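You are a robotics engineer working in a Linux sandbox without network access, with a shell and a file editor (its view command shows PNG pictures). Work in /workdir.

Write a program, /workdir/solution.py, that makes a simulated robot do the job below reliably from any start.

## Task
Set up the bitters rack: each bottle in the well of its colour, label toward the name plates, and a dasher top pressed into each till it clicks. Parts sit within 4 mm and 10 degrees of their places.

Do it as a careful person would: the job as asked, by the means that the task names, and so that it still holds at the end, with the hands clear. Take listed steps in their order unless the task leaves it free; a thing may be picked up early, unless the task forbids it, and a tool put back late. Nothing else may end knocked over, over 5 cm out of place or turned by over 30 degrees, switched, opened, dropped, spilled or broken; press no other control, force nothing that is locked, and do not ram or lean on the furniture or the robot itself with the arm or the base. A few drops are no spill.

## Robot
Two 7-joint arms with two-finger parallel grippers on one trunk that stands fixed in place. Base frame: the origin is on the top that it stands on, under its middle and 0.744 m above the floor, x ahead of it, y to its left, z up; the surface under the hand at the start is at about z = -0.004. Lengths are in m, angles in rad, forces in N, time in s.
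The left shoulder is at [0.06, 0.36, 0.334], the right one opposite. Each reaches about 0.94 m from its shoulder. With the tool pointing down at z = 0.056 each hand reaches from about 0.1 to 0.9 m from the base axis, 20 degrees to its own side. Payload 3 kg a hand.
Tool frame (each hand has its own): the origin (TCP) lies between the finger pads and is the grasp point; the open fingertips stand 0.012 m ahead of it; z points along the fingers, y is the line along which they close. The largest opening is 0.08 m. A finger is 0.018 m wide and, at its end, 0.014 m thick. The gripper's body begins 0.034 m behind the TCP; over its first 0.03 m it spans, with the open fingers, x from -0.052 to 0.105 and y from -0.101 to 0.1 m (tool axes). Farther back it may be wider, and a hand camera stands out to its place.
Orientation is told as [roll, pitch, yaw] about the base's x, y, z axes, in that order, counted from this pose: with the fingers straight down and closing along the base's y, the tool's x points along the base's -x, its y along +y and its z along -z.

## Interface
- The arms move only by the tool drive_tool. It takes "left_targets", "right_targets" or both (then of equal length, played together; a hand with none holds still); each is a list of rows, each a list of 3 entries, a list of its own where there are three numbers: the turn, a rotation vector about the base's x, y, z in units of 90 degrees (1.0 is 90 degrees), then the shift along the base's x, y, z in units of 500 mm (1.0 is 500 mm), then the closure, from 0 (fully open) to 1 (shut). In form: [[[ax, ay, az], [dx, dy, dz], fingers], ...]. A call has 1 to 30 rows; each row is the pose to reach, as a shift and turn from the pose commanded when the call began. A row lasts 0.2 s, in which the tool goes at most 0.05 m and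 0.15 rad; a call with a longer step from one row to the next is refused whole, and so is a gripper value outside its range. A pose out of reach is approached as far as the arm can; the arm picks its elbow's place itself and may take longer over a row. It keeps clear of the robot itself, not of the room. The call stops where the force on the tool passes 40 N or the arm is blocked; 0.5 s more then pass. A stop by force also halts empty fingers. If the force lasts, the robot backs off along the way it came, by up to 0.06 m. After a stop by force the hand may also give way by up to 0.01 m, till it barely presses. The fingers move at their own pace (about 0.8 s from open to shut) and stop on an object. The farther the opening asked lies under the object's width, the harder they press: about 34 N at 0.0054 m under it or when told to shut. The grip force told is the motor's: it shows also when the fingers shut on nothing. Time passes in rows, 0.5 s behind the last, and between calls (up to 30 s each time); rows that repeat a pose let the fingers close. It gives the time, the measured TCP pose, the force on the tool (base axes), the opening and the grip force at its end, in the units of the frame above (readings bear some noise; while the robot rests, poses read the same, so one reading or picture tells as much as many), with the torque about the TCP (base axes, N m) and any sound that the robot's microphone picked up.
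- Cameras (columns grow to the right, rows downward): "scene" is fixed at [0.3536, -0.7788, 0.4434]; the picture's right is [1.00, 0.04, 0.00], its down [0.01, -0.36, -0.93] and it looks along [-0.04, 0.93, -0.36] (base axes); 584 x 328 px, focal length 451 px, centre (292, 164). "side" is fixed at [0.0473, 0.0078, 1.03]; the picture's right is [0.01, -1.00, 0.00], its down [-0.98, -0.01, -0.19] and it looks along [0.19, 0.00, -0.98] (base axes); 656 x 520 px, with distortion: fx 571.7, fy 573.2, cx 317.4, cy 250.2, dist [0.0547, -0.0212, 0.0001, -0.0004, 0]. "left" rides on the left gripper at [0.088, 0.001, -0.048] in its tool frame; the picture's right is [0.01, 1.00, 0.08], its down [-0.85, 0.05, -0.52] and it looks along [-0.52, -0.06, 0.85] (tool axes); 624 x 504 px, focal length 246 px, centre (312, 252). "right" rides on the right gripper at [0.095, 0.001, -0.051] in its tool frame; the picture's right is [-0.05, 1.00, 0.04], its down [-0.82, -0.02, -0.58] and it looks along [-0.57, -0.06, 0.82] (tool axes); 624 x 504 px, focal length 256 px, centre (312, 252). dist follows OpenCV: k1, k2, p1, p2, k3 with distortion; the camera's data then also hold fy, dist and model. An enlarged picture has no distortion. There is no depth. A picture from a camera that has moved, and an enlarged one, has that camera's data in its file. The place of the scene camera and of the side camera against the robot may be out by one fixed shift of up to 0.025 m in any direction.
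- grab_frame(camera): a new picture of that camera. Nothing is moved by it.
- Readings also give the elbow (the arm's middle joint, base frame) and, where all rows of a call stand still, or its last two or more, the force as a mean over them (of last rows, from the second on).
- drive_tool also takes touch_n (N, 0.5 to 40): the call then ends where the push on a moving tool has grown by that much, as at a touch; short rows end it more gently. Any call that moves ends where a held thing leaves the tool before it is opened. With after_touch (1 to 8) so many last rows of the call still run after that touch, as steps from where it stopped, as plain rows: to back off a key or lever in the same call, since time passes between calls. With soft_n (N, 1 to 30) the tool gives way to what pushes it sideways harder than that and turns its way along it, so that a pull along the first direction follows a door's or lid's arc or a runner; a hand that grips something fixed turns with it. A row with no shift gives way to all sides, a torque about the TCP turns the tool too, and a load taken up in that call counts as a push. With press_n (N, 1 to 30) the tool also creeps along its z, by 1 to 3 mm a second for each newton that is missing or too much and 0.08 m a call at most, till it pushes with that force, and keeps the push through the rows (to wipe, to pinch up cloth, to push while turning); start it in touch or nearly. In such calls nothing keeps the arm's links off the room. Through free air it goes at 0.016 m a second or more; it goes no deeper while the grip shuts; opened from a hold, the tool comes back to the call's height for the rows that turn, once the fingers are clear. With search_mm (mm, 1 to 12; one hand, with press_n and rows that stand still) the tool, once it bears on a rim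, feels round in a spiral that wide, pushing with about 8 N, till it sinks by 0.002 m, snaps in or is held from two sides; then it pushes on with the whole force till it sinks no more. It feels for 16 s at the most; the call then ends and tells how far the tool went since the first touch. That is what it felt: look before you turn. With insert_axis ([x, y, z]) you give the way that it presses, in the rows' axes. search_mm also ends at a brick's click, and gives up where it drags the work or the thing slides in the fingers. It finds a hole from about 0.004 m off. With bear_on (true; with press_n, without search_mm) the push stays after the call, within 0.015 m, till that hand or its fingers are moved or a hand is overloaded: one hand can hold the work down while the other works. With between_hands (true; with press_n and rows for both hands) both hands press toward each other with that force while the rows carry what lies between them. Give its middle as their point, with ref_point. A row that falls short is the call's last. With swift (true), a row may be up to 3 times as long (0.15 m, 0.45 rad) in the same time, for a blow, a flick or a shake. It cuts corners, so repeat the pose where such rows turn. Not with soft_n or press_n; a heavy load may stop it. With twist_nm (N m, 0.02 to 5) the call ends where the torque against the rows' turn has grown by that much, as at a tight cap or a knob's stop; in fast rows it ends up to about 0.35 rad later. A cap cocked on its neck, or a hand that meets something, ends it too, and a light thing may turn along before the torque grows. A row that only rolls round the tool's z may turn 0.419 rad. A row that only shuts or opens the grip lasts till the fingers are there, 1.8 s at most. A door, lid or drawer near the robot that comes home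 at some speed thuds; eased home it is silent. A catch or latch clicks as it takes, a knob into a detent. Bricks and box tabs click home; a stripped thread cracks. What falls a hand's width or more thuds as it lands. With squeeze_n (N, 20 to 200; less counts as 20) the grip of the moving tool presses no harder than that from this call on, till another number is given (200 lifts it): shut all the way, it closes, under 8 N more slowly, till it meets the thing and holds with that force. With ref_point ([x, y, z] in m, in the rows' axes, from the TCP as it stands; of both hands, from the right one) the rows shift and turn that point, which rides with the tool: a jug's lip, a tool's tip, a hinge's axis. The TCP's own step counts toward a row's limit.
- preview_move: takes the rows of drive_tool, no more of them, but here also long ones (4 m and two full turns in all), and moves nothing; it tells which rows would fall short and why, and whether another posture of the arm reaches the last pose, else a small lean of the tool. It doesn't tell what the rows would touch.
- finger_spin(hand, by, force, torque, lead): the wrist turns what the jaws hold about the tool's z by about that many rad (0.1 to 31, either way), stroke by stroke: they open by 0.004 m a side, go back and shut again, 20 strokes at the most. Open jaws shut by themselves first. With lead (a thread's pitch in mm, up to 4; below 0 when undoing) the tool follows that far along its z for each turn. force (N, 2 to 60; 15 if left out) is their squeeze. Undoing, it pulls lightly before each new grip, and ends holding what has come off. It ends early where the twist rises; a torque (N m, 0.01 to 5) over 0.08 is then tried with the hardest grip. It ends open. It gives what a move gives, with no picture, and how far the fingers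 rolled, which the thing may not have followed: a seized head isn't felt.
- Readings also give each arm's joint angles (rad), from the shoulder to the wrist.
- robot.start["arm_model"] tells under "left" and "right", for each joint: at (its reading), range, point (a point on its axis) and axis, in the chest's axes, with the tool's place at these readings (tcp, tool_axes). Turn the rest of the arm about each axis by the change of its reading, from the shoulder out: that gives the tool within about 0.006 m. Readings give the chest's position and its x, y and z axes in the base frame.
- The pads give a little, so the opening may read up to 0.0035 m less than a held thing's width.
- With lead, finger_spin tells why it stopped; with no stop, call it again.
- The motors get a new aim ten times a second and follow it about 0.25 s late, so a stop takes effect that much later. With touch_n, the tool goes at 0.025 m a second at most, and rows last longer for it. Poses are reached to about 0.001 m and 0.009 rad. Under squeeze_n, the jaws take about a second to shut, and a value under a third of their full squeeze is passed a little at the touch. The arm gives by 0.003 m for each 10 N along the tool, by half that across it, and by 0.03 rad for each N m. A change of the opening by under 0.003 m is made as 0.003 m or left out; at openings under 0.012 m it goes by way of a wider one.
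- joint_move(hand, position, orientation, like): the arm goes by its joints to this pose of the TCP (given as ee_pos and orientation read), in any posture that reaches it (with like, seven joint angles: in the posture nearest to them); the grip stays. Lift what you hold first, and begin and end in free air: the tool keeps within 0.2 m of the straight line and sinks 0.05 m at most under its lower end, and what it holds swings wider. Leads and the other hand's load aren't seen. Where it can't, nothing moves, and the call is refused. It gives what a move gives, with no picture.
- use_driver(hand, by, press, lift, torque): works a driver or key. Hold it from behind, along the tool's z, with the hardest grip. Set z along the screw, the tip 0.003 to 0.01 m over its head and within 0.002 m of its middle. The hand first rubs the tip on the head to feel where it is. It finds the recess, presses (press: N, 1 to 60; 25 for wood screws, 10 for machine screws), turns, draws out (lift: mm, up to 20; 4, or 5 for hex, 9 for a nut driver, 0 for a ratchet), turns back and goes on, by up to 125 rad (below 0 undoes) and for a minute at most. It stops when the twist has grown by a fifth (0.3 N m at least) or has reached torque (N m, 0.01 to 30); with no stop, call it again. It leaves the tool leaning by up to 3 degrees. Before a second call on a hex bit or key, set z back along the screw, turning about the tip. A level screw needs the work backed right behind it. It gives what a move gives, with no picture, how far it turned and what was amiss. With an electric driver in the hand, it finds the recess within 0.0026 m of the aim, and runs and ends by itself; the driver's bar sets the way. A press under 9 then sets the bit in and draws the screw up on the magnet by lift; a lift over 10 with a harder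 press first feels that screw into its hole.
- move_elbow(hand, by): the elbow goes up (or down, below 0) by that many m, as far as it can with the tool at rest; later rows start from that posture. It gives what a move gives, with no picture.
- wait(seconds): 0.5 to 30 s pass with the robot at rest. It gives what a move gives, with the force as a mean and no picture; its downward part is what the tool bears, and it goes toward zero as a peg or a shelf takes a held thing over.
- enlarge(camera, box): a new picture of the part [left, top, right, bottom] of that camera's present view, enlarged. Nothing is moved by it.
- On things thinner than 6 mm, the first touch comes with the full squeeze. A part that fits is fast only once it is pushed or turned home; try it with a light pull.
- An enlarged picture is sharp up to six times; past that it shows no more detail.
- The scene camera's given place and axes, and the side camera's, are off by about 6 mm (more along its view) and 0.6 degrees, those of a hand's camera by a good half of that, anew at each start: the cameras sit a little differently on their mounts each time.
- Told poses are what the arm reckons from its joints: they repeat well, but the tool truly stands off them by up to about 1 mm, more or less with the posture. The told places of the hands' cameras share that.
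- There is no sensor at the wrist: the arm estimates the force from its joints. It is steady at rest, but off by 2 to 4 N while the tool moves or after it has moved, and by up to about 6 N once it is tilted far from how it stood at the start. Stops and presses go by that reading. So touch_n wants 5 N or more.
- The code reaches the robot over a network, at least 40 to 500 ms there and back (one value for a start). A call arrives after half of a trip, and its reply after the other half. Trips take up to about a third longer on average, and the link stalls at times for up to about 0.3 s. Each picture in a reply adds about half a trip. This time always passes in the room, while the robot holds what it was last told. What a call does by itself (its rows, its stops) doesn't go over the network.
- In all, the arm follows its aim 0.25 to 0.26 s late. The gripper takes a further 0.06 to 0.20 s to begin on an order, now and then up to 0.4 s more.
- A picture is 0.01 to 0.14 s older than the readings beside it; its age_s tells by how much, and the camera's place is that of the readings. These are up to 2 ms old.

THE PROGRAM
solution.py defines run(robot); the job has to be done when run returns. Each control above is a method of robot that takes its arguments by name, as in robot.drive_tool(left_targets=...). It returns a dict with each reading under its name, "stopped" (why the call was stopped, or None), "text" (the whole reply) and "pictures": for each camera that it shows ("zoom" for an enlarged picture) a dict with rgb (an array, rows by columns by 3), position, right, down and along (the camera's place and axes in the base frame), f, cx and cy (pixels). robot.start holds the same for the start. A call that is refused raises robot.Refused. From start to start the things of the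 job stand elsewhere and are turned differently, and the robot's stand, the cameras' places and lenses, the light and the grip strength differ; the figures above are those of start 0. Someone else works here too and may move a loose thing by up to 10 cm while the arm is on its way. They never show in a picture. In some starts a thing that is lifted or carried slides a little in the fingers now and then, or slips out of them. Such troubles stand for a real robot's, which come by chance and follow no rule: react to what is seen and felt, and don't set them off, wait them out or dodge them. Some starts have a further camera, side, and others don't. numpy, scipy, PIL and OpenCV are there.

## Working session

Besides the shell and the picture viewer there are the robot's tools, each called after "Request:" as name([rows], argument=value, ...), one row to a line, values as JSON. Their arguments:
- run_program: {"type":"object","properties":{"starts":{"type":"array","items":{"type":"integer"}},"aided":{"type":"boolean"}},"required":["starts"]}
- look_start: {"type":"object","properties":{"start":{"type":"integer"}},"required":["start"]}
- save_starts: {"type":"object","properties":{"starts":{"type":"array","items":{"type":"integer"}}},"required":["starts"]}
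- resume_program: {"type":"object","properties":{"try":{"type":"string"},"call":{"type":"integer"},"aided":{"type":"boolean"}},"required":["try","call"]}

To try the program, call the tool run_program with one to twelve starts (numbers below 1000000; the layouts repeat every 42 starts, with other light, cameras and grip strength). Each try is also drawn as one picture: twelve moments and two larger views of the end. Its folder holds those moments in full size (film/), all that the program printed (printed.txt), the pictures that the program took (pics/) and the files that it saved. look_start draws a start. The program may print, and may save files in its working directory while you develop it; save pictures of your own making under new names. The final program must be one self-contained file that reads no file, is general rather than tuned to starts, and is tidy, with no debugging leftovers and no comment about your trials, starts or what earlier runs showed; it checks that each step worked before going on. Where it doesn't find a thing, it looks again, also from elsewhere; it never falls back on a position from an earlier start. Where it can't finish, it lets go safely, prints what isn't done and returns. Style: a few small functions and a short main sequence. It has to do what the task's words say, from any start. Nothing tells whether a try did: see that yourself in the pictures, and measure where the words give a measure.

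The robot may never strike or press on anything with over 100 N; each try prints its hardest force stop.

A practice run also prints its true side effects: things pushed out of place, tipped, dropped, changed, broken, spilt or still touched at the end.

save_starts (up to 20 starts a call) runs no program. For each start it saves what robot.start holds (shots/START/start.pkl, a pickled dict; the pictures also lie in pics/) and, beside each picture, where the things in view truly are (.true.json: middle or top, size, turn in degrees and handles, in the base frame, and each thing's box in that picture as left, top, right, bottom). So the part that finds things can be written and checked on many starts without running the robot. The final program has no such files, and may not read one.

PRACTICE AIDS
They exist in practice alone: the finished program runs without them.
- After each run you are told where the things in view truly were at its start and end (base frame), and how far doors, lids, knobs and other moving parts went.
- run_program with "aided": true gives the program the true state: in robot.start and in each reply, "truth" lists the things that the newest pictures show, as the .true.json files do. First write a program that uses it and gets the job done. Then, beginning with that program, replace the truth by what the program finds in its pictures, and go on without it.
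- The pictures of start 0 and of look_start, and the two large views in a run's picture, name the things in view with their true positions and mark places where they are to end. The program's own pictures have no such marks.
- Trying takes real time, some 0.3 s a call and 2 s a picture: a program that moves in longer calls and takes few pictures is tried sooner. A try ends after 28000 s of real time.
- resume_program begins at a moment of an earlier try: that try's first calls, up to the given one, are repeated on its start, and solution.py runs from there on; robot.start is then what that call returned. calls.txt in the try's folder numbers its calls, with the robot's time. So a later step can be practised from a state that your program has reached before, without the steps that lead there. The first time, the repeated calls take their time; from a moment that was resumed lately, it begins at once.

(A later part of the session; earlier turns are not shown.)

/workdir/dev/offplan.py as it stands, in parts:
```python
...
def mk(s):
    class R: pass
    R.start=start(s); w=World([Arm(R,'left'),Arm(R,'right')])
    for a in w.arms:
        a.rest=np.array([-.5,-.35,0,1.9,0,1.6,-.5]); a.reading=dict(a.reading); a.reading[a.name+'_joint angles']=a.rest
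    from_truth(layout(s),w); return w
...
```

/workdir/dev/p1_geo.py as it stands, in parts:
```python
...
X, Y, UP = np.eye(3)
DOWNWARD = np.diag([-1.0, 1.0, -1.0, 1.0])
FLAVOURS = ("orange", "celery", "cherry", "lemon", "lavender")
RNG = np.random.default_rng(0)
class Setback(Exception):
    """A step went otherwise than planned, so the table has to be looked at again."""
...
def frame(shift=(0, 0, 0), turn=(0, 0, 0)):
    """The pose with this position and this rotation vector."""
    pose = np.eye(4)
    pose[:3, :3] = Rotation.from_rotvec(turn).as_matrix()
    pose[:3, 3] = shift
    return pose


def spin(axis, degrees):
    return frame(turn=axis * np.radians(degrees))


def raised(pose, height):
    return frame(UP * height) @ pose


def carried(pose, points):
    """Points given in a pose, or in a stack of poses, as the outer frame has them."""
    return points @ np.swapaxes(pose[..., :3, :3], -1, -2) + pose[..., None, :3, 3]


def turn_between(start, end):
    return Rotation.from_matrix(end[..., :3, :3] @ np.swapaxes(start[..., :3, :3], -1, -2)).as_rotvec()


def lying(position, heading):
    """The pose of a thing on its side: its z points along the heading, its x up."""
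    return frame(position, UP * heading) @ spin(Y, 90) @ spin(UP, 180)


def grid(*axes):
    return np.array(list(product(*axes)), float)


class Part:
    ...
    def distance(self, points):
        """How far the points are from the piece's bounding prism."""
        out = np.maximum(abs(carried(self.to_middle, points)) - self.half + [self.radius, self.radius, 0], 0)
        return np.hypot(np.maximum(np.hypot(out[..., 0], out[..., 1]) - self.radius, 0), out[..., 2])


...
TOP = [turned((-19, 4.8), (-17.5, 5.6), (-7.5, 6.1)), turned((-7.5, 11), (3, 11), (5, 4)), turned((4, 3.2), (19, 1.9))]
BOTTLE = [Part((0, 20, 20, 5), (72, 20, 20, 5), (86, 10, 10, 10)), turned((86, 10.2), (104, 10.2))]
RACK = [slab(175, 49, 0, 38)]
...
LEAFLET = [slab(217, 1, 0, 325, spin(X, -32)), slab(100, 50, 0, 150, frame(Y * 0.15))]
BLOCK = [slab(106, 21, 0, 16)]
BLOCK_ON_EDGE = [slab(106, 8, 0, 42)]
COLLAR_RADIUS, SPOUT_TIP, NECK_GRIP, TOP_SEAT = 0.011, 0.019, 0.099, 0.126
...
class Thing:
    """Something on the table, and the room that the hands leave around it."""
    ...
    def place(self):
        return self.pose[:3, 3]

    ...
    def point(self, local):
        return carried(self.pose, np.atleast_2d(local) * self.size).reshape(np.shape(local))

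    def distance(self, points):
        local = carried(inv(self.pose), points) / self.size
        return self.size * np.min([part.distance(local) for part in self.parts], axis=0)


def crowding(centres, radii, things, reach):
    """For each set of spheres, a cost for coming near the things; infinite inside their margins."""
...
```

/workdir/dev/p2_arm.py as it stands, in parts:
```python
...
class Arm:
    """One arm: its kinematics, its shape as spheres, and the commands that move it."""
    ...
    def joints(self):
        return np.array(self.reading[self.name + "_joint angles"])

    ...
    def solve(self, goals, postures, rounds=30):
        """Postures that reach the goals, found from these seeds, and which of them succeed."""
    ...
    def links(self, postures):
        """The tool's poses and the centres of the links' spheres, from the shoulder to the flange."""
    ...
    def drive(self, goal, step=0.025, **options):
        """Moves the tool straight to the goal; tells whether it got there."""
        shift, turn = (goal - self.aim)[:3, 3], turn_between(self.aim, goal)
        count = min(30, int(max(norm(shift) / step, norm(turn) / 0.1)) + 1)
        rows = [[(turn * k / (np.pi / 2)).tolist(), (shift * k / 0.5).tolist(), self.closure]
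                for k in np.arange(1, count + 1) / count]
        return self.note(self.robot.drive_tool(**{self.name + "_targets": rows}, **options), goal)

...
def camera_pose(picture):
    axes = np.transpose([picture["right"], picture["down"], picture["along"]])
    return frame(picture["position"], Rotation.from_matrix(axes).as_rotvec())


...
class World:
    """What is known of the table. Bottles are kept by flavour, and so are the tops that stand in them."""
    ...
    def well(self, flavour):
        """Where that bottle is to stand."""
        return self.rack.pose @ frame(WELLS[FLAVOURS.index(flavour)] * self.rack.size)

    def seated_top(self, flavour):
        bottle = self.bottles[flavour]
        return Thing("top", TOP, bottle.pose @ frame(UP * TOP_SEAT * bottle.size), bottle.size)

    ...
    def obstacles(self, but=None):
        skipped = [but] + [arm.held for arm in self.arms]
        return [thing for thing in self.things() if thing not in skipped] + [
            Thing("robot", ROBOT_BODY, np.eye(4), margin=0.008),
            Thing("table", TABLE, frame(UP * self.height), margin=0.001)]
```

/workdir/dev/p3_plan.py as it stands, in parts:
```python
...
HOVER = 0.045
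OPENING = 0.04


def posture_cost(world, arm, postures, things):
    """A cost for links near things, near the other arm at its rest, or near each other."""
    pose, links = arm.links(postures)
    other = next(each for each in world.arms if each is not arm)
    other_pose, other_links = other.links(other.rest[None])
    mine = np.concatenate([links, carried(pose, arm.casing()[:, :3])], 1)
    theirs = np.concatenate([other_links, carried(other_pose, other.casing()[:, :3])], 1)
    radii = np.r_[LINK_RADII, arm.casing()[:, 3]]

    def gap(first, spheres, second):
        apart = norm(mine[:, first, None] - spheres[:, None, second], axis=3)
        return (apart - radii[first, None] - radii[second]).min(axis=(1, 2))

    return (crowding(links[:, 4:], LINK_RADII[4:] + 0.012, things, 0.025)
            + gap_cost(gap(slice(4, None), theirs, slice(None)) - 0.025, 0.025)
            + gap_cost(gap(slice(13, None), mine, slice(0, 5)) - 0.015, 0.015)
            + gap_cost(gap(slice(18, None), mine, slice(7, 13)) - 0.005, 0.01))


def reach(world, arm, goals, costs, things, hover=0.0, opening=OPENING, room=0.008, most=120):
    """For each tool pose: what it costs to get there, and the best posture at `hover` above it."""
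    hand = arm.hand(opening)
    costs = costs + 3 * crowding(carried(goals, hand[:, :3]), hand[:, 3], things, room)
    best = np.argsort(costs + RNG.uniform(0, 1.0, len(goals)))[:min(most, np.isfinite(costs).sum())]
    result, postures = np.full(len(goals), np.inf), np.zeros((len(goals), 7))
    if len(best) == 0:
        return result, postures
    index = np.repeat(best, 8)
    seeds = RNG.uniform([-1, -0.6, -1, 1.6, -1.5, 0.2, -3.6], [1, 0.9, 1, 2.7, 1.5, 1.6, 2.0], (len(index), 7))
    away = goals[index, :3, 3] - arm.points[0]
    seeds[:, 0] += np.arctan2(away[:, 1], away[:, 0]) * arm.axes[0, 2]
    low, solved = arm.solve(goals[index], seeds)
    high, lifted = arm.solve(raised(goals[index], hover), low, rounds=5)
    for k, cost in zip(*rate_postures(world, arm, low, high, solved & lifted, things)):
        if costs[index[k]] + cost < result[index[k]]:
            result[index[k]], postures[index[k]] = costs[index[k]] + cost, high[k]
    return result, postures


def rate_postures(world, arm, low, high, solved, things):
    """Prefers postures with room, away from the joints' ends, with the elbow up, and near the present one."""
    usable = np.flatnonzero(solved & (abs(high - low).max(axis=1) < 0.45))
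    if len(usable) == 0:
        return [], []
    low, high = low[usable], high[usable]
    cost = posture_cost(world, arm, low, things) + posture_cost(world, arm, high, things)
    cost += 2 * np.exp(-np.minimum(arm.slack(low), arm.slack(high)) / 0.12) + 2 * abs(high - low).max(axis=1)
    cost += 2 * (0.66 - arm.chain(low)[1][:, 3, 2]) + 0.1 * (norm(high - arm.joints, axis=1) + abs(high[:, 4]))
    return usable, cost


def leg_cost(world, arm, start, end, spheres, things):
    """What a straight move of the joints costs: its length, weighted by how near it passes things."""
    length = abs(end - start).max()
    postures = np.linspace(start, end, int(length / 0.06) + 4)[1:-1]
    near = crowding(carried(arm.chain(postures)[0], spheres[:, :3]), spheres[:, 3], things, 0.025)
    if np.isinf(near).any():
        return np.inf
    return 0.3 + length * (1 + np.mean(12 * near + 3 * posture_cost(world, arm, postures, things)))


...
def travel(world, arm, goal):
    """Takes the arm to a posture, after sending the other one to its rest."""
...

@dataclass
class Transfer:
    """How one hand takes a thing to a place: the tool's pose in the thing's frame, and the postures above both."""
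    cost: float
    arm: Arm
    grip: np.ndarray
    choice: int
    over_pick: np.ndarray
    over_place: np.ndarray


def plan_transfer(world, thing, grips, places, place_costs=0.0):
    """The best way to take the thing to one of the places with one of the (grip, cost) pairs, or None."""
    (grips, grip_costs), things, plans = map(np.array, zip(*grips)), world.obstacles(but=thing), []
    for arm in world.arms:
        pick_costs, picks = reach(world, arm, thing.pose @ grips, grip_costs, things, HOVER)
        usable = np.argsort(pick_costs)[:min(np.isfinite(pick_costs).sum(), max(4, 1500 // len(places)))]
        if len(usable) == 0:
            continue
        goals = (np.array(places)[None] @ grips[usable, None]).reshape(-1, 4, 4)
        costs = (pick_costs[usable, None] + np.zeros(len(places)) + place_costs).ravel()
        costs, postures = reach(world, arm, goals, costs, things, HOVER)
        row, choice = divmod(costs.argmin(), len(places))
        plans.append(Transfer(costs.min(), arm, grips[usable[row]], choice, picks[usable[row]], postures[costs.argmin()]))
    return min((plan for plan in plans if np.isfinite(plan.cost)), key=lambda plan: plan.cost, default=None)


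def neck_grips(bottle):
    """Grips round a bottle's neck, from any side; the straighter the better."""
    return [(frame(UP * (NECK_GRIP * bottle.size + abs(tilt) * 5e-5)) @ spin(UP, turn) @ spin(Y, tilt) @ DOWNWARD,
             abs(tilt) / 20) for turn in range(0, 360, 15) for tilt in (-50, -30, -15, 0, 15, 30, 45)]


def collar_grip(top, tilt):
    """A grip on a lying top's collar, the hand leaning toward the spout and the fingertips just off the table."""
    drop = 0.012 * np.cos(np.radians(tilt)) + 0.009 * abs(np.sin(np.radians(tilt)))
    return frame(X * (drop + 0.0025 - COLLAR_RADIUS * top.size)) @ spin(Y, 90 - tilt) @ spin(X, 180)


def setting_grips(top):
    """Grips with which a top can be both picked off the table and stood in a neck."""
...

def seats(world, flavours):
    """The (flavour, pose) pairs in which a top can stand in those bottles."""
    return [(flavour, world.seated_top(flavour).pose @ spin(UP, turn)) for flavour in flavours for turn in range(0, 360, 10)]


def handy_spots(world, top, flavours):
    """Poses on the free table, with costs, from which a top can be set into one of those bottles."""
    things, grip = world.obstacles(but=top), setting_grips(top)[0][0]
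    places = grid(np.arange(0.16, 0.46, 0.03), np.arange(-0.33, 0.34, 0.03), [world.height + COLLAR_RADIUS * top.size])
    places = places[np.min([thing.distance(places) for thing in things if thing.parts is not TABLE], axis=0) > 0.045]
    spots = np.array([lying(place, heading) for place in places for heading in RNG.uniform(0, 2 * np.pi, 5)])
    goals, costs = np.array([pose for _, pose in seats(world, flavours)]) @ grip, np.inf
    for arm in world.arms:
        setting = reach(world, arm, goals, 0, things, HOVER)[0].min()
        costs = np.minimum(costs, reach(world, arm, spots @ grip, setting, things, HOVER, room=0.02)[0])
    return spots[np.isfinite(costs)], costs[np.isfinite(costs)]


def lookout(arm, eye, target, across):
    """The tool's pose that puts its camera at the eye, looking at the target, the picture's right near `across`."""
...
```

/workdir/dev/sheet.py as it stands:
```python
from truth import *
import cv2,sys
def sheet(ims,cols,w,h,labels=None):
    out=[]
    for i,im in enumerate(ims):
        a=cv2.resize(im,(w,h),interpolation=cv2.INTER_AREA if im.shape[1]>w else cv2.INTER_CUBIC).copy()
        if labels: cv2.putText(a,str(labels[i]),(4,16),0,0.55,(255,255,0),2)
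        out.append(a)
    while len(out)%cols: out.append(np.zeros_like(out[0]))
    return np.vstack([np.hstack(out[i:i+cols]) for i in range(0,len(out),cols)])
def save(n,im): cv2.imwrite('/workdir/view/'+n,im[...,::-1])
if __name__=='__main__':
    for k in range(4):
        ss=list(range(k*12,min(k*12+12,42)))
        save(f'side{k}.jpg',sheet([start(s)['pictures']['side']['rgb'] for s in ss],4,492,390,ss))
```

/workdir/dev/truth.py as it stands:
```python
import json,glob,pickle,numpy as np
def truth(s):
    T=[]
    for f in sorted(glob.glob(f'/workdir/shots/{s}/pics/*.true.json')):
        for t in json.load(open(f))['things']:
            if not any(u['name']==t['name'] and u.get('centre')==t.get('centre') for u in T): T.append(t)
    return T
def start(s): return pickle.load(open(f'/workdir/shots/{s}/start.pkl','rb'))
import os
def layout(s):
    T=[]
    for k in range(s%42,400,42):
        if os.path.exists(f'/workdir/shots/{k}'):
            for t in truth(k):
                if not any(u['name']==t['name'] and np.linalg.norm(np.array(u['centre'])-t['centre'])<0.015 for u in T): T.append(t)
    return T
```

```bash
cd /workdir/dev && python3 - <<'E'
s=open('p3_plan.py').read()
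a=s.index('@dataclass\nclass Transfer'); b=s.index('def seats(')
s=s[:a]+'''@dataclass
class Grips:
    """Ways to hold a thing: the tool's poses in the thing's frame, their costs, and the width between the pads."""
    poses: np.ndarray
    costs: np.ndarray
    width: float
    play: float = 0.011


@dataclass
class Transfer:
    """How one hand takes a thing to the chosen place, with the postures above the pick and the place."""
    cost: float
    arm: Arm
    grips: Grips
    grip: np.ndarray
    choice: int
    over_pick: np.ndarray
    over_place: np.ndarray


def plan_transfer(world, thing, families, places, place_costs=0.0):
    """The best way to take the thing to one of the places with one of the grips, or None."""
    things, plans = world.obstacles(but=thing), []
    for arm, grips in product(world.arms, families):
        opening = grips.width + grips.play
        pick_costs, picks = reach(world, arm, thing.pose @ grips.poses, grips.costs, things, HOVER, opening)
        usable = np.argsort(pick_costs)[:min(np.isfinite(pick_costs).sum(), max(4, 1500 // len(places)))]
        if len(usable) == 0:
            continue
        goals = (np.array(places)[None] @ grips.poses[usable, None]).reshape(-1, 4, 4)
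        costs = (pick_costs[usable, None] + np.zeros(len(places)) + place_costs).ravel()
        costs, postures = reach(world, arm, goals, costs, things, HOVER, opening)
        best = costs.argmin()
        grip, choice = usable[best // len(places)], best % len(places)
        plans.append(Transfer(costs[best], arm, grips, grips.poses[grip], choice, picks[grip], postures[best]))
    return min((plan for plan in plans if np.isfinite(plan.cost)), key=lambda plan: plan.cost, default=None)


def neck_grips(bottle):
    """Grips round a bottle's neck, from any side; the straighter the better."""
    ways = grid(range(0, 360, 15), (-50, -30, -15, 0, 15, 30, 45))
    poses = [frame(UP * (NECK_GRIP * bottle.size + abs(tilt) * 5e-5)) @ spin(UP, turn) @ spin(Y, tilt) @ DOWNWARD
             for turn, tilt in ways]
    return Grips(np.array(poses), abs(ways[:, 1]) / 20, 0.0204 * bottle.size, play=0.02)


def top_grips(top, ways, costs, width):
    """Grips on a lying top, each (turn, tilt, roll), with the fingertips just off the table."""
    poses, tips = [], grid((-0.009, 0.009), (-width / 2 - 0.02, width / 2 + 0.02), [0.012])
    for turn, tilt, roll in ways:
        pose = spin(X, turn) @ spin(Y, 90 - tilt) @ spin(X, 180 + roll)
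        poses.append(frame(X * (0.0025 - COLLAR_RADIUS * top.size - carried(pose, tips)[:, 0].min())) @ pose)
    return Grips(np.array(poses), costs, width)


def setting_grips(top):
    """Grips on the collar, leaning so far toward the spout that the top can be stood in a neck."""
    ways = grid([0], (45, 37, 28), [0])
    return top_grips(top, ways, (45 - ways[:, 1]) / 30, 2 * COLLAR_RADIUS * top.size)


def shifting_grips(top):
    """Grips that are only good for laying a top elsewhere: across its collar, or from end to end."""
    tilts = (-20, -10, 0, 10, 20, 30, 38, 45)
    across, along = grid((0, 180), tilts, [0]), grid((90, 270), tilts, [0])
    return [top_grips(top, across, abs(across[:, 1]) / 90, 2 * COLLAR_RADIUS * top.size),
            top_grips(top, along, 1 + abs(along[:, 1]) / 90, 2 * SPOUT_TIP * top.size)]


'''+s[b:]
s=s.replace("setting_grips(top)[0][0]","setting_grips(top).poses[0]")
open('p3_plan.py','w').write(s)
E
cat > off2.py <<'E'
from offplan import *
from sheet import sheet,save
def pc(w,t):
    return [min(reach(w,a,t.pose@g.poses,g.costs,w.obstacles(but=t),HOVER,g.width+g.play)[0].min() for a in w.arms) for g in shifting_grips(t)]
ims=[];lab=[]
for s in range(42):
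    w=mk(s); e=[pc(w,t) for t in w.loose_tops]; old=[replace(b) for b in w.bottles.values()]
    for k,b in w.bottles.items(): b.pose=w.well(k)
    l=[pc(w,t) for t in w.loose_tops]
    for t,a,b in zip(w.loose_tops,e,l):
        if min(b)>7:
            B=w.bottles; w.bottles={}; n=pc(w,t); w.bottles=B
            print(s,t.place.round(3),np.degrees(np.arctan2(t.pose[1,2],t.pose[0,2])).round(),'early',np.round(a,1),'late',np.round(b,1),'none',np.round(n,1))
            if min(a+b)>7:
                g=np.linspace(.16,-.16,240); P=grid(g,g,[0])+t.place; im=np.full((len(P),3),255,np.uint8)
                for h,c in((0,190),(.05,130),(.11,60)):
                    for o in w.obstacles(but=t): im[o.distance(P+UP*h)<.002]=c
                for o in old: im[o.distance(P)<.001]=(0,0,255)
                im[t.distance(P)<.0001]=(255,0,0); ims.append(im.reshape(240,240,3)); lab.append(s)
save('a.png',sheet(ims,7,240,240,lab))
E
OMP_NUM_THREADS=1 python3 off2.py
```

```text
1 [0.495 0.22  0.005] 94.0 early [inf 5.1] late [inf inf] none [inf 5.1]
3 [ 0.499 -0.052  0.007] -43.0 early [5.4 9.6] late [7.1 inf] none [5.3 9.5]
5 [0.503 0.072 0.007] 145.0 early [5.5 inf] late [7.3 inf] none [5.4 inf]
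5 [ 0.272 -0.178  0.007] 37.0 early [5.5 inf] late [inf 8.9] none [5.3 6.4]
6 [ 0.293 -0.076  0.008] -61.0 early [inf 7.1] late [inf 7.5] none [inf 7.1]
7 [0.347 0.117 0.005] 32.0 early [5.6 inf] late [inf inf] none [ 5. inf]
9 [ 0.08  -0.014  0.001] -129.0 early [inf inf] late [inf inf] none [inf inf]
10 [ 0.438 -0.276  0.007] -78.0 early [inf inf] late [inf inf] none [inf inf]
11 [ 0.408 -0.168  0.003] -100.0 early [inf 5.8] late [inf 9.4] none [inf 5.8]
12 [0.494 0.083 0.007] 71.0 early [6.5 5.1] late [inf 7.7] none [6.5 5.1]
13 [ 0.422 -0.088  0.01 ] 69.0 early [inf 4.7] late [inf inf] none [inf 4.8]
14 [0.289 0.069 0.007] -50.0 early [inf inf] late [inf inf] none [inf inf]
14 [0.487 0.117 0.007] 143.0 early [4.7 inf] late [9.2 inf] none [4.6 inf]
17 [ 0.469 -0.07   0.005] 148.0 early [6.8 inf] late [inf inf] none [6.8 inf]
22 [ 0.53  -0.252  0.005] -18.0 early [8.4 8.2] late [7.7 7.4] none [5.6 7.2]
23 [0.456 0.039 0.009] -55.0 early [inf inf] late [inf inf] none [inf inf]
24 [ 0.098 -0.462  0.005] 132.0 early [inf inf] late [7.6 inf] none [7.7 inf]
25 [0.515 0.159 0.006] -102.0 early [inf 5.7] late [inf inf] none [inf 5.7]
25 [0.531 0.263 0.006] -93.0 early [inf inf] late [inf 8.5] none [inf 4.8]
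28 [ 0.186 -0.382  0.007] -63.0 early [inf 7.9] late [inf 8.2] none [inf 7.7]
29 [ 0.335 -0.002  0.006] -124.0 early [inf inf] late [inf inf] none [inf inf]
31 [ 0.108 -0.051  0.004] 83.0 early [inf 7.7] late [inf 7.7] none [inf 7.7]
32 [ 0.495 -0.159  0.01 ] 19.0 early [inf inf] late [ inf 10.2] none [inf 8.3]
33 [ 0.531 -0.033  0.007] 69.0 early [inf 7.2] late [inf inf] none [inf 7.2]
```

View /workdir/view/a.png

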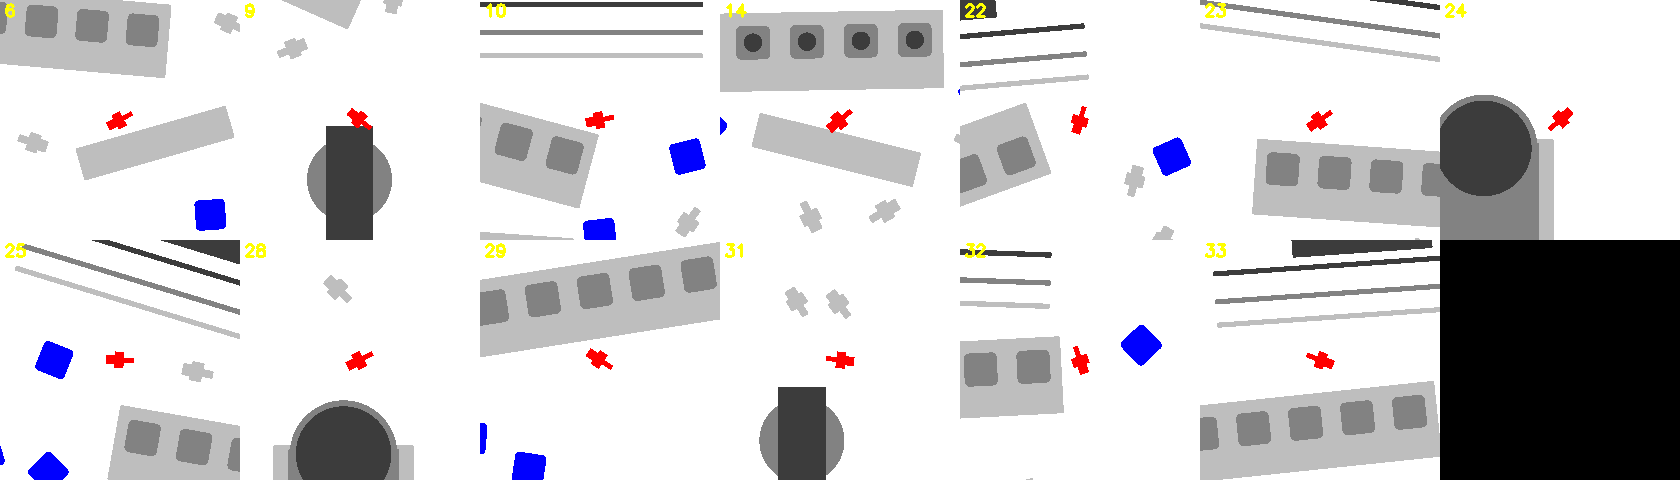

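```bash
cd /workdir/dev && python3 - <<'E'
s=open('p3_plan.py').read()
a=s.index('def top_grips('); b=s.index('def seats(')
s=s[:a]+'''def top_grips(top, ways, costs, width):
    """Grips on a lying top, each (turn, tilt), with the fingertips just off the table."""
    poses, tips = [], grid((-0.009, 0.009), [0], [0.012])
    for turn, tilt in ways:
        pose = spin(X, turn) @ spin(Y, 90 - tilt) @ spin(X, 180)
        poses.append(frame(X * (0.0025 - COLLAR_RADIUS * top.size - carried(pose, tips)[:, 0].min())) @ pose)
    return Grips(np.array(poses), costs, width)


def setting_grips(top):
    """Grips on the collar, leaning so far toward the spout that the top can be stood in a neck."""
    ways = grid([0], (45, 37, 28))
    return top_grips(top, ways, (45 - ways[:, 1]) / 30, 2 * COLLAR_RADIUS * top.size)


def shifting_grips(top):
    """Grips for laying a top elsewhere: best across its collar, else from end to end, else slantwise."""
    ways = grid(range(0, 360, 15), (-15, 0, 10, 20, 30, 38, 45))
    slant = abs((ways[:, 0] + 90) % 180 - 90)
    costs, across = np.interp(slant, [0, 30, 60, 90], [0, 2.5, 2.5, 1]) + abs(ways[:, 1]) / 90, slant < 20
    return [top_grips(top, ways[across], costs[across], 2 * COLLAR_RADIUS * top.size),
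            top_grips(top, ways[~across], costs[~across], 2 * SPOUT_TIP * top.size)]


'''+s[b:]
open('p3_plan.py','w').write(s)
E
sed -i 's/min(b)>7/min(b)>8/; s/min(a+b)>7/min(a+b)>0/' off2.py; OMP_NUM_THREADS=1 python3 off2.py
python3 - <<'E'
from offplan import *
w=mk(0)
for a in w.arms:
  sd=a.side
  for eye,tg in (((.36,.52,.5),(.3,.3,0)),((.3,.5,.55),(.3,.25,0)),((.36,.15,.45),(.38,.1,0)),((.2,.1,.42),(.12,.08,0))):
    eye=np.array(eye)*[1,sd,1]; tg=np.array(tg)*[1,sd,1]
    G=np.array([lookout(a,eye,tg,spin(UP,k)[:3,1]) for k in range(0,360,45)])
    c,q=reach(w,a,G,0,w.obstacles(),opening=.08,room=.03); print(a.name,eye,c.round(1),q[0].round(2),G[0,:3,3].round(2))
E
```

```text
1 [0.495 0.22  0.005] 94.0 early [inf 5.1] late [inf inf] none [inf 5.1]
9 [ 0.08  -0.014  0.001] -129.0 early [inf inf] late [inf inf] none [inf inf]
10 [ 0.438 -0.276  0.007] -78.0 early [9.7 8.6] late [ inf 13.5] none [9.2 6.9]
11 [ 0.408 -0.168  0.003] -100.0 early [inf 5.8] late [inf 8.4] none [inf 5.8]
13 [ 0.164 -0.424  0.01 ] -115.0 early [ inf 11.6] late [inf 8.5] none [inf 8.2]
13 [ 0.422 -0.088  0.01 ] 69.0 early [inf 4.7] late [inf inf] none [inf 4.7]
14 [0.289 0.069 0.007] -50.0 early [inf 9.5] late [ inf 10.9] none [inf 9.4]
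14 [0.487 0.117 0.007] 143.0 early [4.7 6. ] late [ 9.2 10.7] none [4.7 6. ]
17 [ 0.469 -0.07   0.005] 148.0 early [6.6 6.7] late [inf inf] none [6.6 6.6]
23 [0.456 0.039 0.009] -55.0 early [6.6 6.2] late [inf inf] none [6.6 6.2]
24 [ 0.098 -0.462  0.005] 132.0 early [inf inf] late [inf inf] none [inf inf]
25 [0.515 0.159 0.006] -102.0 early [inf 5.7] late [inf inf] none [inf 5.7]
31 [ 0.108 -0.051  0.004] 83.0 early [8.5 8.3] late [8.5 8.3] none [8.6 8.3]
32 [ 0.495 -0.159  0.01 ] 19.0 early [inf 9.5] late [inf 9.2] none [inf 6.1]
33 [ 0.531 -0.033  0.007] 69.0 early [inf 6.9] late [inf inf] none [inf 6.9]
left [0.36 0.52 0.5 ] [0.1 0.1 0.2 0.3 0.7 0.5 0.3 0.1] [-0.6  -0.18  0.18  2.01  0.12  1.9  -0.52] [0.42 0.49 0.42]
left [0.3  0.5  0.55] [0.1 0.1 0.2 0.4 0.7 0.6 0.4 0.2] [-0.39 -0.41 -0.04  2.08  0.13  1.95 -0.51] [0.36 0.47 0.48]
left [0.36 0.15 0.45] [0.1 0.2 0.5 1.7 1.2 0.3 0.1 0.1] [ 0.21 -0.22  0.22  2.16  0.21  1.49  0.33] [0.43 0.14 0.38]
left [0.2  0.1  0.42] [0.2 0.5 1.7 inf 1.1 0.4 0.3 0.2] [ 0.36 -0.44  0.34  2.47  0.44  1.59  0.49] [0.25 0.1  0.33]
right [ 0.36 -0.52  0.5 ] [0.1 0.1 0.3 0.5 0.8 0.3 0.2 0.1] [-0.36 -0.12 -0.06  1.97  0.16  1.98 -0.51] [ 0.42 -0.48  0.42]
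right [ 0.3  -0.5   0.55] [0.1 0.1 0.3 0.7 0.9 0.4 0.2 0.1] [-0.23 -0.36 -0.19  2.05  0.18  2.03 -0.49] [ 0.36 -0.46  0.48]
right [ 0.36 -0.15  0.45] [0.2 0.1 0.1 0.3 1.1 inf 0.6 0.2] [ 0.12 -0.2   0.28  2.16  0.33  1.5   0.24] [ 0.43 -0.13  0.37]
right [ 0.2  -0.1   0.42] [0.2 0.2 0.3 0.6 1.  inf 2.7 0.7] [ 0.33 -0.43  0.33  2.5   0.55  1.56  0.41] [ 0.25 -0.09  0.32]
```

```bash
cd /workdir/dev && df -h /workdir | tail -1 && python3 - <<'E'
s=open('p3_plan.py').read()
s=s.replace('''def posture_cost(world, arm, postures, things):
    """A cost for links near things, near the other arm at its rest, or near each other."""''','''def posture_cost(world, arm, postures, things, other_at_rest=True):
    """A cost for links near things, near the other arm, or near each other."""''')
s=s.replace("other.links(other.rest[None])","other.links((other.rest if other_at_rest else other.joints)[None])")
s=s.replace("3 * posture_cost(world, arm, postures, things)))","3 * posture_cost(world, arm, postures, things, False)))")
a=s.index('def reach('); b=s.index('def rate_postures(')
s=s[:a]+'''def reach(world, arm, goals, hovers, costs, things, opening=0.08, room=0.008):
    """For each tool pose, entered from its hover: what that costs, and the best posture at the hover."""
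    hand = arm.hand(opening)
    for poses, weight in ((goals, 2.5), (hovers, 0.5)):
        costs = costs + weight * crowding(carried(poses, hand[:, :3]), hand[:, 3], things, room)
    best = np.argsort(costs + RNG.uniform(0, 1.0, len(goals)))[:min(120, np.isfinite(costs).sum())]
    result, postures = np.full(len(goals), np.inf), np.zeros((len(goals), 7))
    if len(best) == 0:
        return result, postures
    index = np.repeat(best, min(80, 1200 // len(best)))
    seeds = RNG.uniform([-1, -0.6, -1, 1.6, -1.5, 0.2, -3.6], [1, 0.9, 1, 2.7, 1.5, 1.9, 2.0], (len(index), 7))
    wrists = goals[index, :3] @ [0, 0, -0.2, 1] - arm.points[0]
    seeds[:, 0] += np.arctan2(wrists[:, 1], wrists[:, 0]) * arm.axes[0, 2]
    low, solved = arm.solve(goals[index], seeds)
    high, lifted = arm.solve(hovers[index], low, rounds=5)
    for k, cost in zip(*rate_postures(world, arm, low, high, solved & lifted, things)):
        if costs[index[k]] + cost < result[index[k]]:
            result[index[k]], postures[index[k]] = costs[index[k]] + cost, high[k]
    return result, postures


'''+s[b:]
a=s.index('@dataclass\nclass Grips'); b=s.index('def setting_grips(')
s=s[:a]+'''@dataclass
class Grips:
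    """Ways to hold a thing: the tool's poses and their hovers in the thing's frame, and their costs."""
    poses: np.ndarray
    hovers: np.ndarray
    costs: np.ndarray
    opening: float


@dataclass
class Pick:
    """How one hand picks a thing up, so that it can also put it where it belongs."""
    cost: float
    thing: Thing
    arm: Arm
    grip: np.ndarray
    hover: np.ndarray
    opening: float
    posture: np.ndarray


def cheapest(picks):
    return min((pick for pick in picks if pick and np.isfinite(pick.cost)), key=lambda pick: pick.cost, default=None)


def plan_pick(world, thing, families, places=(), place_costs=0.0):
    """The best pick with one of the grips that also reaches one of the places, if any are given; or None."""
    things, picks = world.obstacles(but=thing), []
    for arm, grips in product(world.arms, families):
        costs, postures = reach(world, arm, thing.pose @ grips.poses, thing.pose @ grips.hovers,
                                grips.costs, things, grips.opening)
        usable = np.argsort(costs)[:min(np.isfinite(costs).sum(), 3 + 1500 // (1 + len(places)))]
        if len(usable) == 0:
            continue
        costs = costs[usable, None]
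        if len(places):
            goals = (np.array(places) @ grips.poses[usable, None]).reshape(-1, 4, 4)
            costs = (costs + np.zeros(len(places)) + place_costs).ravel()
            costs = reach(world, arm, goals, raised(goals, HOVER), costs, things, grips.opening)[0]
        k = usable[costs.reshape(len(usable), -1).min(axis=1).argmin()]
        picks.append(Pick(costs.min(), thing, arm, grips.poses[k], grips.hovers[k], grips.opening, postures[k]))
    return cheapest(picks)


def neck_grips(bottle):
    """Grips round a bottle's neck, from any side; the straighter the better."""
    ways = grid(range(0, 360, 15), (-50, -30, -15, 0, 15, 30, 45))
    poses = np.array([frame(UP * (NECK_GRIP * bottle.size + abs(tilt) * 5e-5)) @ spin(UP, turn) @ spin(Y, tilt) @ DOWNWARD
                      for turn, tilt in ways])
    return Grips(poses, frame(bottle.pose[2, :3] * HOVER) @ poses, abs(ways[:, 1]) / 20, 0.042)


def top_grips(top, ways, costs, width):
    """Grips on a lying top, each (turn, tilt), with the fingertips just off the table."""
    poses, tips = [], grid((-0.009, 0.009), [0], [0.012])
    for turn, tilt in ways:
        pose = spin(X, turn) @ spin(Y, 90 - tilt) @ spin(X, 180)
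        poses.append(frame(X * (0.0025 - COLLAR_RADIUS * top.size - carried(pose, tips)[:, 0].min())) @ pose)
    return Grips(np.array(poses), poses @ frame(-UP * HOVER), costs, width + 0.011)


'''+s[b:]
s=s.replace("reach(world, arm, goals, 0, things, HOVER)[0].min()","reach(world, arm, goals, raised(goals, HOVER), 0, things, grips.opening)[0].min()")
s=s.replace("        costs = np.minimum(costs, reach(world, arm, spots @ grip, setting, things, HOVER, room=0.02)[0])",
"        picking = reach(world, arm, spots @ grips.poses[0], spots @ grips.hovers[0], 0, things, room=0.02)[0]\n        costs = np.minimum(costs, setting + picking)")
s=s.replace("things, grip = world.obstacles(but=top), setting_grips(top).poses[0]","things, grips = world.obstacles(but=top), setting_grips(top)").replace("flavours)]) @ grip, np.inf","flavours)]) @ grips.poses[0], np.inf")
s=s.replace("OPENING = 0.04\n","")
open('p3_plan.py','w').write(s)
E
cat > p4_look.py <<'E'
# ---------------------------------------------------------------- pictures

class View:
    """A picture from a hand's camera."""

    def __init__(self, arm, picture):
        self.arm, self.told, self.tool, self.width = arm, camera_pose(picture), arm.pose, arm.width
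        self.rgb, self.focal, self.centre = picture["rgb"], picture["f"], np.array([picture["cx"], picture["cy"]])

    def project(self, points):
        error = self.arm.mount_error
        local = carried(inv(self.told @ frame(error[:3], error[3:])), points)
        return self.centre - 0.5 + self.focal * local[..., :2] / np.maximum(local[..., 2:], 1e-3)


def wide_view(arm):
    return View(arm, arm.robot.grab_frame(camera=arm.name)["pictures"][arm.name])


def close_view(arm, points, border=12):
    """An enlarged picture of the part of the view that holds the points."""
    lens, size = arm.lens, np.array(arm.lens["rgb"].shape[1::-1])
    local = carried(inv(arm.pose @ arm.mount), points)
    pixels = [lens["cx"], lens["cy"]] + lens["f"] * local[:, :2] / np.maximum(local[:, 2:], 1e-3)
    half = size * np.clip(((np.ptp(pixels, axis=0) / 2 + border) / size).max(), 1 / 12, 0.49)
    middle = np.clip((pixels.min(axis=0) + pixels.max(axis=0)) / 2, half, size - half)
    box = np.r_[middle - half, middle + half].astype(int).tolist()
    return View(arm, arm.robot.enlarge(camera=arm.name, box=box)["pictures"]["zoom"])


def extent(thing):
    return thing.point(np.vstack([part.points for part in thing.parts]))


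def aim_camera(world, arms, thing, target, eyes, costs, turns=range(0, 360, 30)):
    """Takes a camera to the best of the eyes from which nothing hides the target; returns its arm."""
    sights = target + (eyes - target)[:, None] * np.linspace(0.1, 0.9, 20)[:, None]
    costs = costs + np.minimum(4 * crowding(sights, 0.0, world.obstacles(but=thing), 0.015), 6)
    choices = []
    for arm in arms:
        goals = np.array([lookout(arm, eye, target, spin(UP, turn)[:3, 1]) for eye in eyes for turn in turns])
        totals, postures = reach(world, arm, goals, goals, np.repeat(costs, len(turns)), world.obstacles(), room=0.03)
        choices.append((totals.min(), arm, postures[totals.argmin()]))
    cost, arm, posture = min(choices, key=lambda choice: choice[0])
    if np.isinf(cost):
        raise Setback(f"no camera gets near the {thing.name}")
    travel(world, arm, posture)
    return arm


def dome(target, distance, azimuths, leans):
    """Points at a distance above a target, at these azimuths and leans from the vertical, in degrees."""
    return np.array([target + distance * (spin(UP, azimuth) @ spin(Y, lean))[:3, 2]
                     for azimuth, lean in product(azimuths, leans)])


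E
cat > p4_aided.py <<'E'
LOOKOUTS = (((0.32, 0.5, 0.52), (0.3, 0.25, 0)), ((0.42, 0.15, 0.46), (0.42, 0.1, 0)), ((0.2, 0.12, 0.42), (0.12, 0.08, 0)))
def tpose(t):
    s=SZ[0]; n=t['name']; c=np.array(t['centre']); y=np.radians(t['yaw'])
    if n=='dasher top': return lying(c,y) if t['tilt']>60 else frame(c,UP*y)
    if 'bottle' in n and t['tilt']>30: raise SystemExit('bottle fell')
    return frame([c[0],c[1],t['foot_top_z'][0]],UP*y)
SZ=[1]
def survey(world):
    T=[]
    for arm in world.arms:
        for eye,target in LOOKOUTS[::-1]:
            m=[1,arm.side,1]; G=lookout(arm,np.multiply(eye,m),np.multiply(target,m),Y)[None]
            travel(world,arm,reach(world,arm,G,G,0,world.obstacles())[1][0]); TAG[0]='survey'; wide_view(arm)
            for t in LOG[-1]['truth']:
                if not any(u['name']==t['name'] and norm(np.array(u['centre'])-t['centre'])<.01 for u in T): T.append(t)
    first=world.rack is None
    r=[t for t in T if t['name']=='bitters rack'][0]; s=SZ[0]=r['size'][0]/.35
    world.rack=Thing('rack',RACK,tpose(r),s); world.fixtures=[]; world.loose_tops=[t for t in world.loose_tops if holder(world,t)]
    for t in T:
        n=t['name']
        if n=='leaflet': world.fixtures.append(Thing(n,LEAFLET,tpose(t)@frame(-Y*t['size'][1]/2),t['size'][0]/.434,.012))
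        if n=='dasher block': world.fixtures.append(Thing(n,BLOCK_ON_EDGE if t['tilt']==90 else BLOCK,tpose(t),s,.004))
        if n=='dasher top' and t['centre'][2]<.08: world.loose_tops.append(Thing(n,TOP,tpose(t),s))
        if 'bottle' in n and not holder(world,world.bottles.get(n.split()[0],0)): world.bottles[n.split()[0]]=Thing(n,BOTTLE,tpose(t),s)
    if first:
        target=world.rack.point([0,-.02,.038])
        for arm in world.arms[::-1]:
            for azimuth,turn in ((180,0),(-90,80),(90,-80)):
                aim_camera(world,[arm],world.rack,target,dome(target,.3,azimuth+np.array([-25,0,25]),[25]),0,turn+np.array([-20,0,20]))
                TAG[0]='calib'; close_view(arm,extent(world.rack))
def nearest(thing,P=None):
    P=thing.point([0,0,.052] if thing.parts is BOTTLE else [0,0,.019] if thing.parts is RACK else [0,0,0]) if P is None else P
    c=[t for t in LOG[-1]['truth'] if thing.name in t['name'] and norm(t['centre']-P)<.025]
    if not c: raise Setback(thing.name+' has moved')
    return c[0]
def examine(world,thing):
    if thing.parts is TOP:
        arm=aim_camera(world,world.arms,thing,thing.place,dome(thing.place,.27,range(0,360,60),(3,20)),np.tile([0,1],6))
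        TAG[0]='top'; close_view(arm,extent(thing)); thing.pose=tpose(nearest(thing))
    else:
        target=thing.point(UP*.055); az=np.arange(0,360,30); cost=np.zeros(12)
        for k in range(2):
            eyes=dome(target,.27,az,[35])
            arm=aim_camera(world,world.arms,thing,target,eyes,cost)
            TAG[0]='bottle'; v=close_view(arm,extent(thing)); thing.pose=tpose(nearest(thing))
            cost=-10*norm(eyes-v.told[:3,3],axis=1)
    thing.known=True
def recheck(world,arm,thing):
    TAG[0]='wide'; wide_view(arm); TAG[0]='re_'+thing.name.split()[-1]; close_view(arm,extent(thing)); thing.pose=tpose(nearest(thing))
def check_hold(arm,extra=None):
    h=arm.held; w=replace(h,pose=arm.pose@h.pose); c=UP*.052 if h.parts is BOTTLE else UP*0
    TAG[0]='held_'+h.name.split()[-1]; close_view(arm,extent(w) if extra is None else np.vstack([extent(w),extra.point(BOTTLE[1].points)])); LOG[-1]['guess']=w.pose
    t=nearest(w); d=t['centre']-w.point(c); yaw=np.degrees(np.arctan2(w.pose[1,0],w.pose[0,0]))
    print('   hold',h.name,(arm.pose[:3,:3].T@d*1000).round(1),'tilt',t['tilt'],'dyaw',round((t['yaw']-yaw+180)%360-180))
    if extra is not None: extra.pose=tpose(nearest(extra))
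    h.pose=inv(arm.pose)@frame(d)@w.pose
E
cat > p5_job.py <<'E'
# ---------------------------------------------------------------- handling

def holder(world, thing):
    return next((arm for arm in world.arms if arm.held is thing), None)


def fetch(world, pick):
    """Carries out a pick, looking at the thing once more from right above it."""
    arm, thing = pick.arm, pick.thing
    arm.grip(pick.opening)
    travel(world, arm, pick.posture)
    recheck(world, arm, thing)
    hover, grip = thing.pose @ pick.hover, thing.pose @ pick.grip
    if norm((hover - arm.aim)[:3, 3]) > 0.007 or norm(turn_between(hover, arm.aim)) > 0.2:
        raise Setback(f"the {thing.name} has moved")
    if not (arm.drive(hover) and arm.drive(grip, step=0.005, touch_n=8)):
        arm.drive(hover)
        raise Setback(f"the fingers did not get round the {thing.name}")
    arm.grip(0.0)
    if arm.width < 0.008:
        arm.grip(pick.opening)
        arm.drive(hover)
        raise Setback(f"the fingers missed the {thing.name}")
    arm.held, thing.pose = thing, inv(arm.pose) @ thing.pose
    arm.drive(hover, step=0.012)
    return arm


def bring_over(world, arm, places, costs=0.0):
    """Carries the held thing to just above the best of the places; returns which that is."""
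    goals = np.array(places) @ inv(arm.held.pose)
    costs, postures = reach(world, arm, goals, raised(goals, HOVER), costs, world.obstacles(), arm.width + 0.012)
    if np.isinf(costs.min()):
        raise Setback(f"the {arm.held.name} cannot be put down from this grip")
    travel(world, arm, postures[costs.argmin()])
    return costs.argmin()


def lower(arm, place, start, beyond):
    """Lowers the held thing from `start` above its place until it bears; returns how far above that it is."""
    goal = place @ inv(arm.held.pose)
    arm.drive(raised(goal, start), step=0.012)
    arm.drive(raised(goal, -beyond), step=0.003, touch_n=7)
    return (arm.pose - goal)[2, 3]


def let_go(arm):
    thing, arm.held = arm.held, None
    thing.pose = arm.pose @ thing.pose
    arm.grip(arm.width + 0.012)
    arm.drive(raised(arm.aim, HOVER), step=0.012)


def rack_bottle(world, arm, flavour):
    """Stands the held bottle in its well."""
    bottle = arm.held
    bring_over(world, arm, [world.well(flavour)])
    recheck(world, arm, world.rack)
    check_hold(arm)
    if lower(arm, world.well(flavour), 0.035, 0.004) > 0.005:
        arm.drive(raised(arm.aim, 0.03), step=0.012)
        raise Setback(f"the {bottle.name} caught on the rim of its well")
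    let_go(arm)
    world.racked.add(flavour)
    recheck(world, arm, bottle)


def shift_top(world, arm):
    """Lays the held top where it can be picked for setting."""
    top = arm.held
    spots, costs = handy_spots(filled(world), top, set(FLAVOURS) - world.topped)
    lower(arm, spots[bring_over(world, arm, spots, costs)], 0.012, 0.0)
    let_go(arm)
    top.known = False


def set_top(world, arm):
    """Stands the held top in the neck of a bottle that has none."""
    top = arm.held
    flavours, places = zip(*seats(world, sorted(world.racked - world.topped)))
    choice = bring_over(world, arm, places, seat_costs(flavours))
    bottle, place = world.bottles[flavours[choice]], places[choice]
    recheck(world, arm, bottle)
    arm.drive(raised(place @ inv(top.pose), 0.022), step=0.012)
    check_hold(arm, bottle)
    place[:3, 3] = world.seated_top(flavours[choice]).place
    if lower(arm, place, 0.016, -0.001) > 0.006:
        arm.drive(raised(arm.aim, 0.03), step=0.012)
        raise Setback(f"the top caught on the rim of the {bottle.name}")
    let_go(arm)
    world.loose_tops.remove(top)
    world.topped.add(flavours[choice])


def seat_costs(flavours):
    """The middle bottles come first, while the hand still has room beside them."""
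    return np.array([0.5 * abs(FLAVOURS.index(flavour) - 2) for flavour in flavours])


def press_top(world, flavour):
    """Pushes a top home with the shut fingertips, and listens for its click."""
    def over_spout(turn):
        return frame(world.seated_top(flavour).point(UP * SPOUT_TIP) + UP * 0.02) @ spin(UP, turn) @ DOWNWARD

    turns = np.arange(0, 360, 30)
    goals = np.array([over_spout(turn) for turn in turns])
    choices = [(*reach(world, arm, goals, raised(goals, 0.03), 0, world.obstacles(), 0.0), arm) for arm in world.arms]
    costs, postures, arm = min(choices, key=lambda choice: choice[0].min())
    arm.grip(0.0)
    travel(world, arm, postures[costs.argmin()])
    recheck(world, arm, world.bottles[flavour])
    start = over_spout(turns[costs.argmin()])
    arm.drive(start)
    arm.drive(raised(start, -0.024), step=0.001, touch_n=31)
    if arm.reading.get("heard"):
        world.clicked.add(flavour)
    arm.drive(raised(start, 0.03))
    if flavour not in world.clicked:
        raise Setback(f"no click from the top of the {flavour} bottle")


# ---------------------------------------------------------------- the job

def filled(world):
    """The world as it will be with every bottle in its well."""
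    return replace(world, bottles={key: replace(bottle, pose=world.well(key)) for key, bottle in world.bottles.items()})


def plan_shift(world, top):
    spots, costs = handy_spots(filled(world), top, set(FLAVOURS) - world.topped)
    return plan_pick(world, top, shifting_grips(top), spots, costs) if len(spots) else None


def rescue_tops(world):
    """Moves those tops away from the rack that its bottles would hem in."""
    for top in world.loose_tops:
        if world.rack.distance(top.place[None])[0] < 0.09:
            now, later = (plan_pick(state, top, shifting_grips(top)) for state in (world, filled(world)))
            if now and (not later or later.cost > max(now.cost + 1.5, 7)):
                pick = plan_shift(world, top)
                if pick:
                    shift_top(world, fetch(world, pick))


def next_bottle(world):
    waiting = {flavour: bottle for flavour, bottle in world.bottles.items() if flavour not in world.racked}
    for flavour, bottle in waiting.items():
        if holder(world, bottle):
            return rack_bottle(world, holder(world, bottle), flavour)
    rescue_tops(world)
    for flavour, bottle in waiting.items():
        if not bottle.known:
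            examine(world, bottle)
        pick = plan_pick(world, bottle, [neck_grips(bottle)], [world.well(flavour)])
        if pick:
            return rack_bottle(world, fetch(world, pick), flavour)
    raise Setback("no grip reaches the remaining bottles")


def next_top(world):
    for top in world.loose_tops:
        if holder(world, top):
            return set_top(world, holder(world, top))
    flavours, places = zip(*seats(world, sorted(world.racked - world.topped)))
    pick = cheapest(plan_pick(world, top, [setting_grips(top)], places, seat_costs(flavours)) for top in world.loose_tops)
    if pick:
        return set_top(world, fetch(world, pick))
    pick = cheapest(plan_shift(world, top) for top in world.loose_tops)
    if not pick:
        raise Setback("no grip reaches the remaining tops")
    shift_top(world, fetch(world, pick))


def rise(world):
    for arm in world.arms:
        arm.drive(raised(arm.aim, 0.42 - arm.aim[2, 3]))
        eye, target = np.multiply(LOOKOUTS[0], [1, arm.side, 1])
        arm.rest = arm.solve(lookout(arm, eye, target, Y)[None], arm.joints[None])[0][0]


def run(robot):
    world = World([Arm(robot, "left"), Arm(robot, "right")])
    rise(world)
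    for _ in range(6):
        try:
            survey(world)
            while len(world.topped) < 5:
                for top in world.loose_tops:
                    if not top.known and not any(arm.held for arm in world.arms):
                        examine(world, top)
                (next_bottle if len(world.racked) < 5 else next_top)(world)
            for flavour in FLAVOURS:
                if flavour not in world.clicked:
                    press_top(world, flavour)
            break
        except (Setback, robot.Refused) as trouble:
            print("SETBACK", trouble)
    travel(world, world.arms[0], world.arms[0].rest)
    print("clicked", len(world.clicked))
E
cat > debug.py <<'E'


import pickle,time,sys
LOG=[];TAG=[''];_run=run
class Spy:
    def __init__(s,r): s.r=r; s.start=r.start; s.Refused=r.Refused; s.S=dict(r.start); s.n=0
    def __getattr__(s,n):
        def call(**k):
            s.n+=1
            try: r=getattr(s.r,n)(**k)
            except s.r.Refused as e:
                print('  REFUSED',n,e,{a:np.round(b,3).tolist() if a!='hand' and a!='camera' else b for a,b in k.items() if 'targets' not in a},s.S.get(k.get('hand','')+'_joint angles')); raise
            if r['pictures']:
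                h=k['camera']; f=sys._getframe(2); tag=TAG[0] or f.f_code.co_name
                LOG.append(dict(tag=tag,arm=h,truth=r.get('truth'),call=s.n,reading={a:b for a,b in s.S.items() if a.startswith(h)}))
            elif n!='preview_move':
                s.S.update(r); h=k.get('hand') or ('left' if 'left_targets' in k else 'right')
                ex={a:b for a,b in r.items() if not a.startswith(('stopped','text','time','truth','pictures','chest','left_','right_','left joints','right joints','stops so'))}
                st=r['stopped'] if r['stopped'] and 'as much as was asked' not in r['stopped'] else ''
                if n=='joint_move' and abs(np.array(k['like'])-r[h+'_joint angles']).max()>.3: ex['posture']=(np.round(k['like'],2).tolist(),r[h+'_joint angles'])
                if ex or st: print('  !',s.n,r['time'],n,h,st,ex)
            return r
        return call
def _wrap(name,fmt):
    f=globals()[name]
    def g(*a,**k):
        r=f(*a,**k); print(f'[{SPY.n} {SPY.S["time"]}]',name,fmt(a,r)); return r
    globals()[name]=g
_wrap('fetch',lambda a,r:f'{a[1].thing.name} {r.name} cost {a[1].cost:.1f} w {r.width} at {r.pose[:3,3]} tilt {np.degrees(np.arccos(-r.pose[2,2])):.0f}')
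_wrap('lower',lambda a,r:f'{r*1000:.1f}')
def run(robot):
    global SPY
    SPY=Spy(robot); t=time.time()
    try: _run(SPY)
    finally:
        pickle.dump(LOG,open('log.pkl','wb')); print('real %.0f cpu %.0f'%(time.time()-t,time.process_time()))
E
cat p1_geo.py p2_arm.py p3_plan.py p4_look.py p4_aided.py p5_job.py debug.py > ../solution.py; python3 -c "exec(open('../solution.py').read())"
```

```text
/dev/vda        252G  1.8G   80G   3% /
```

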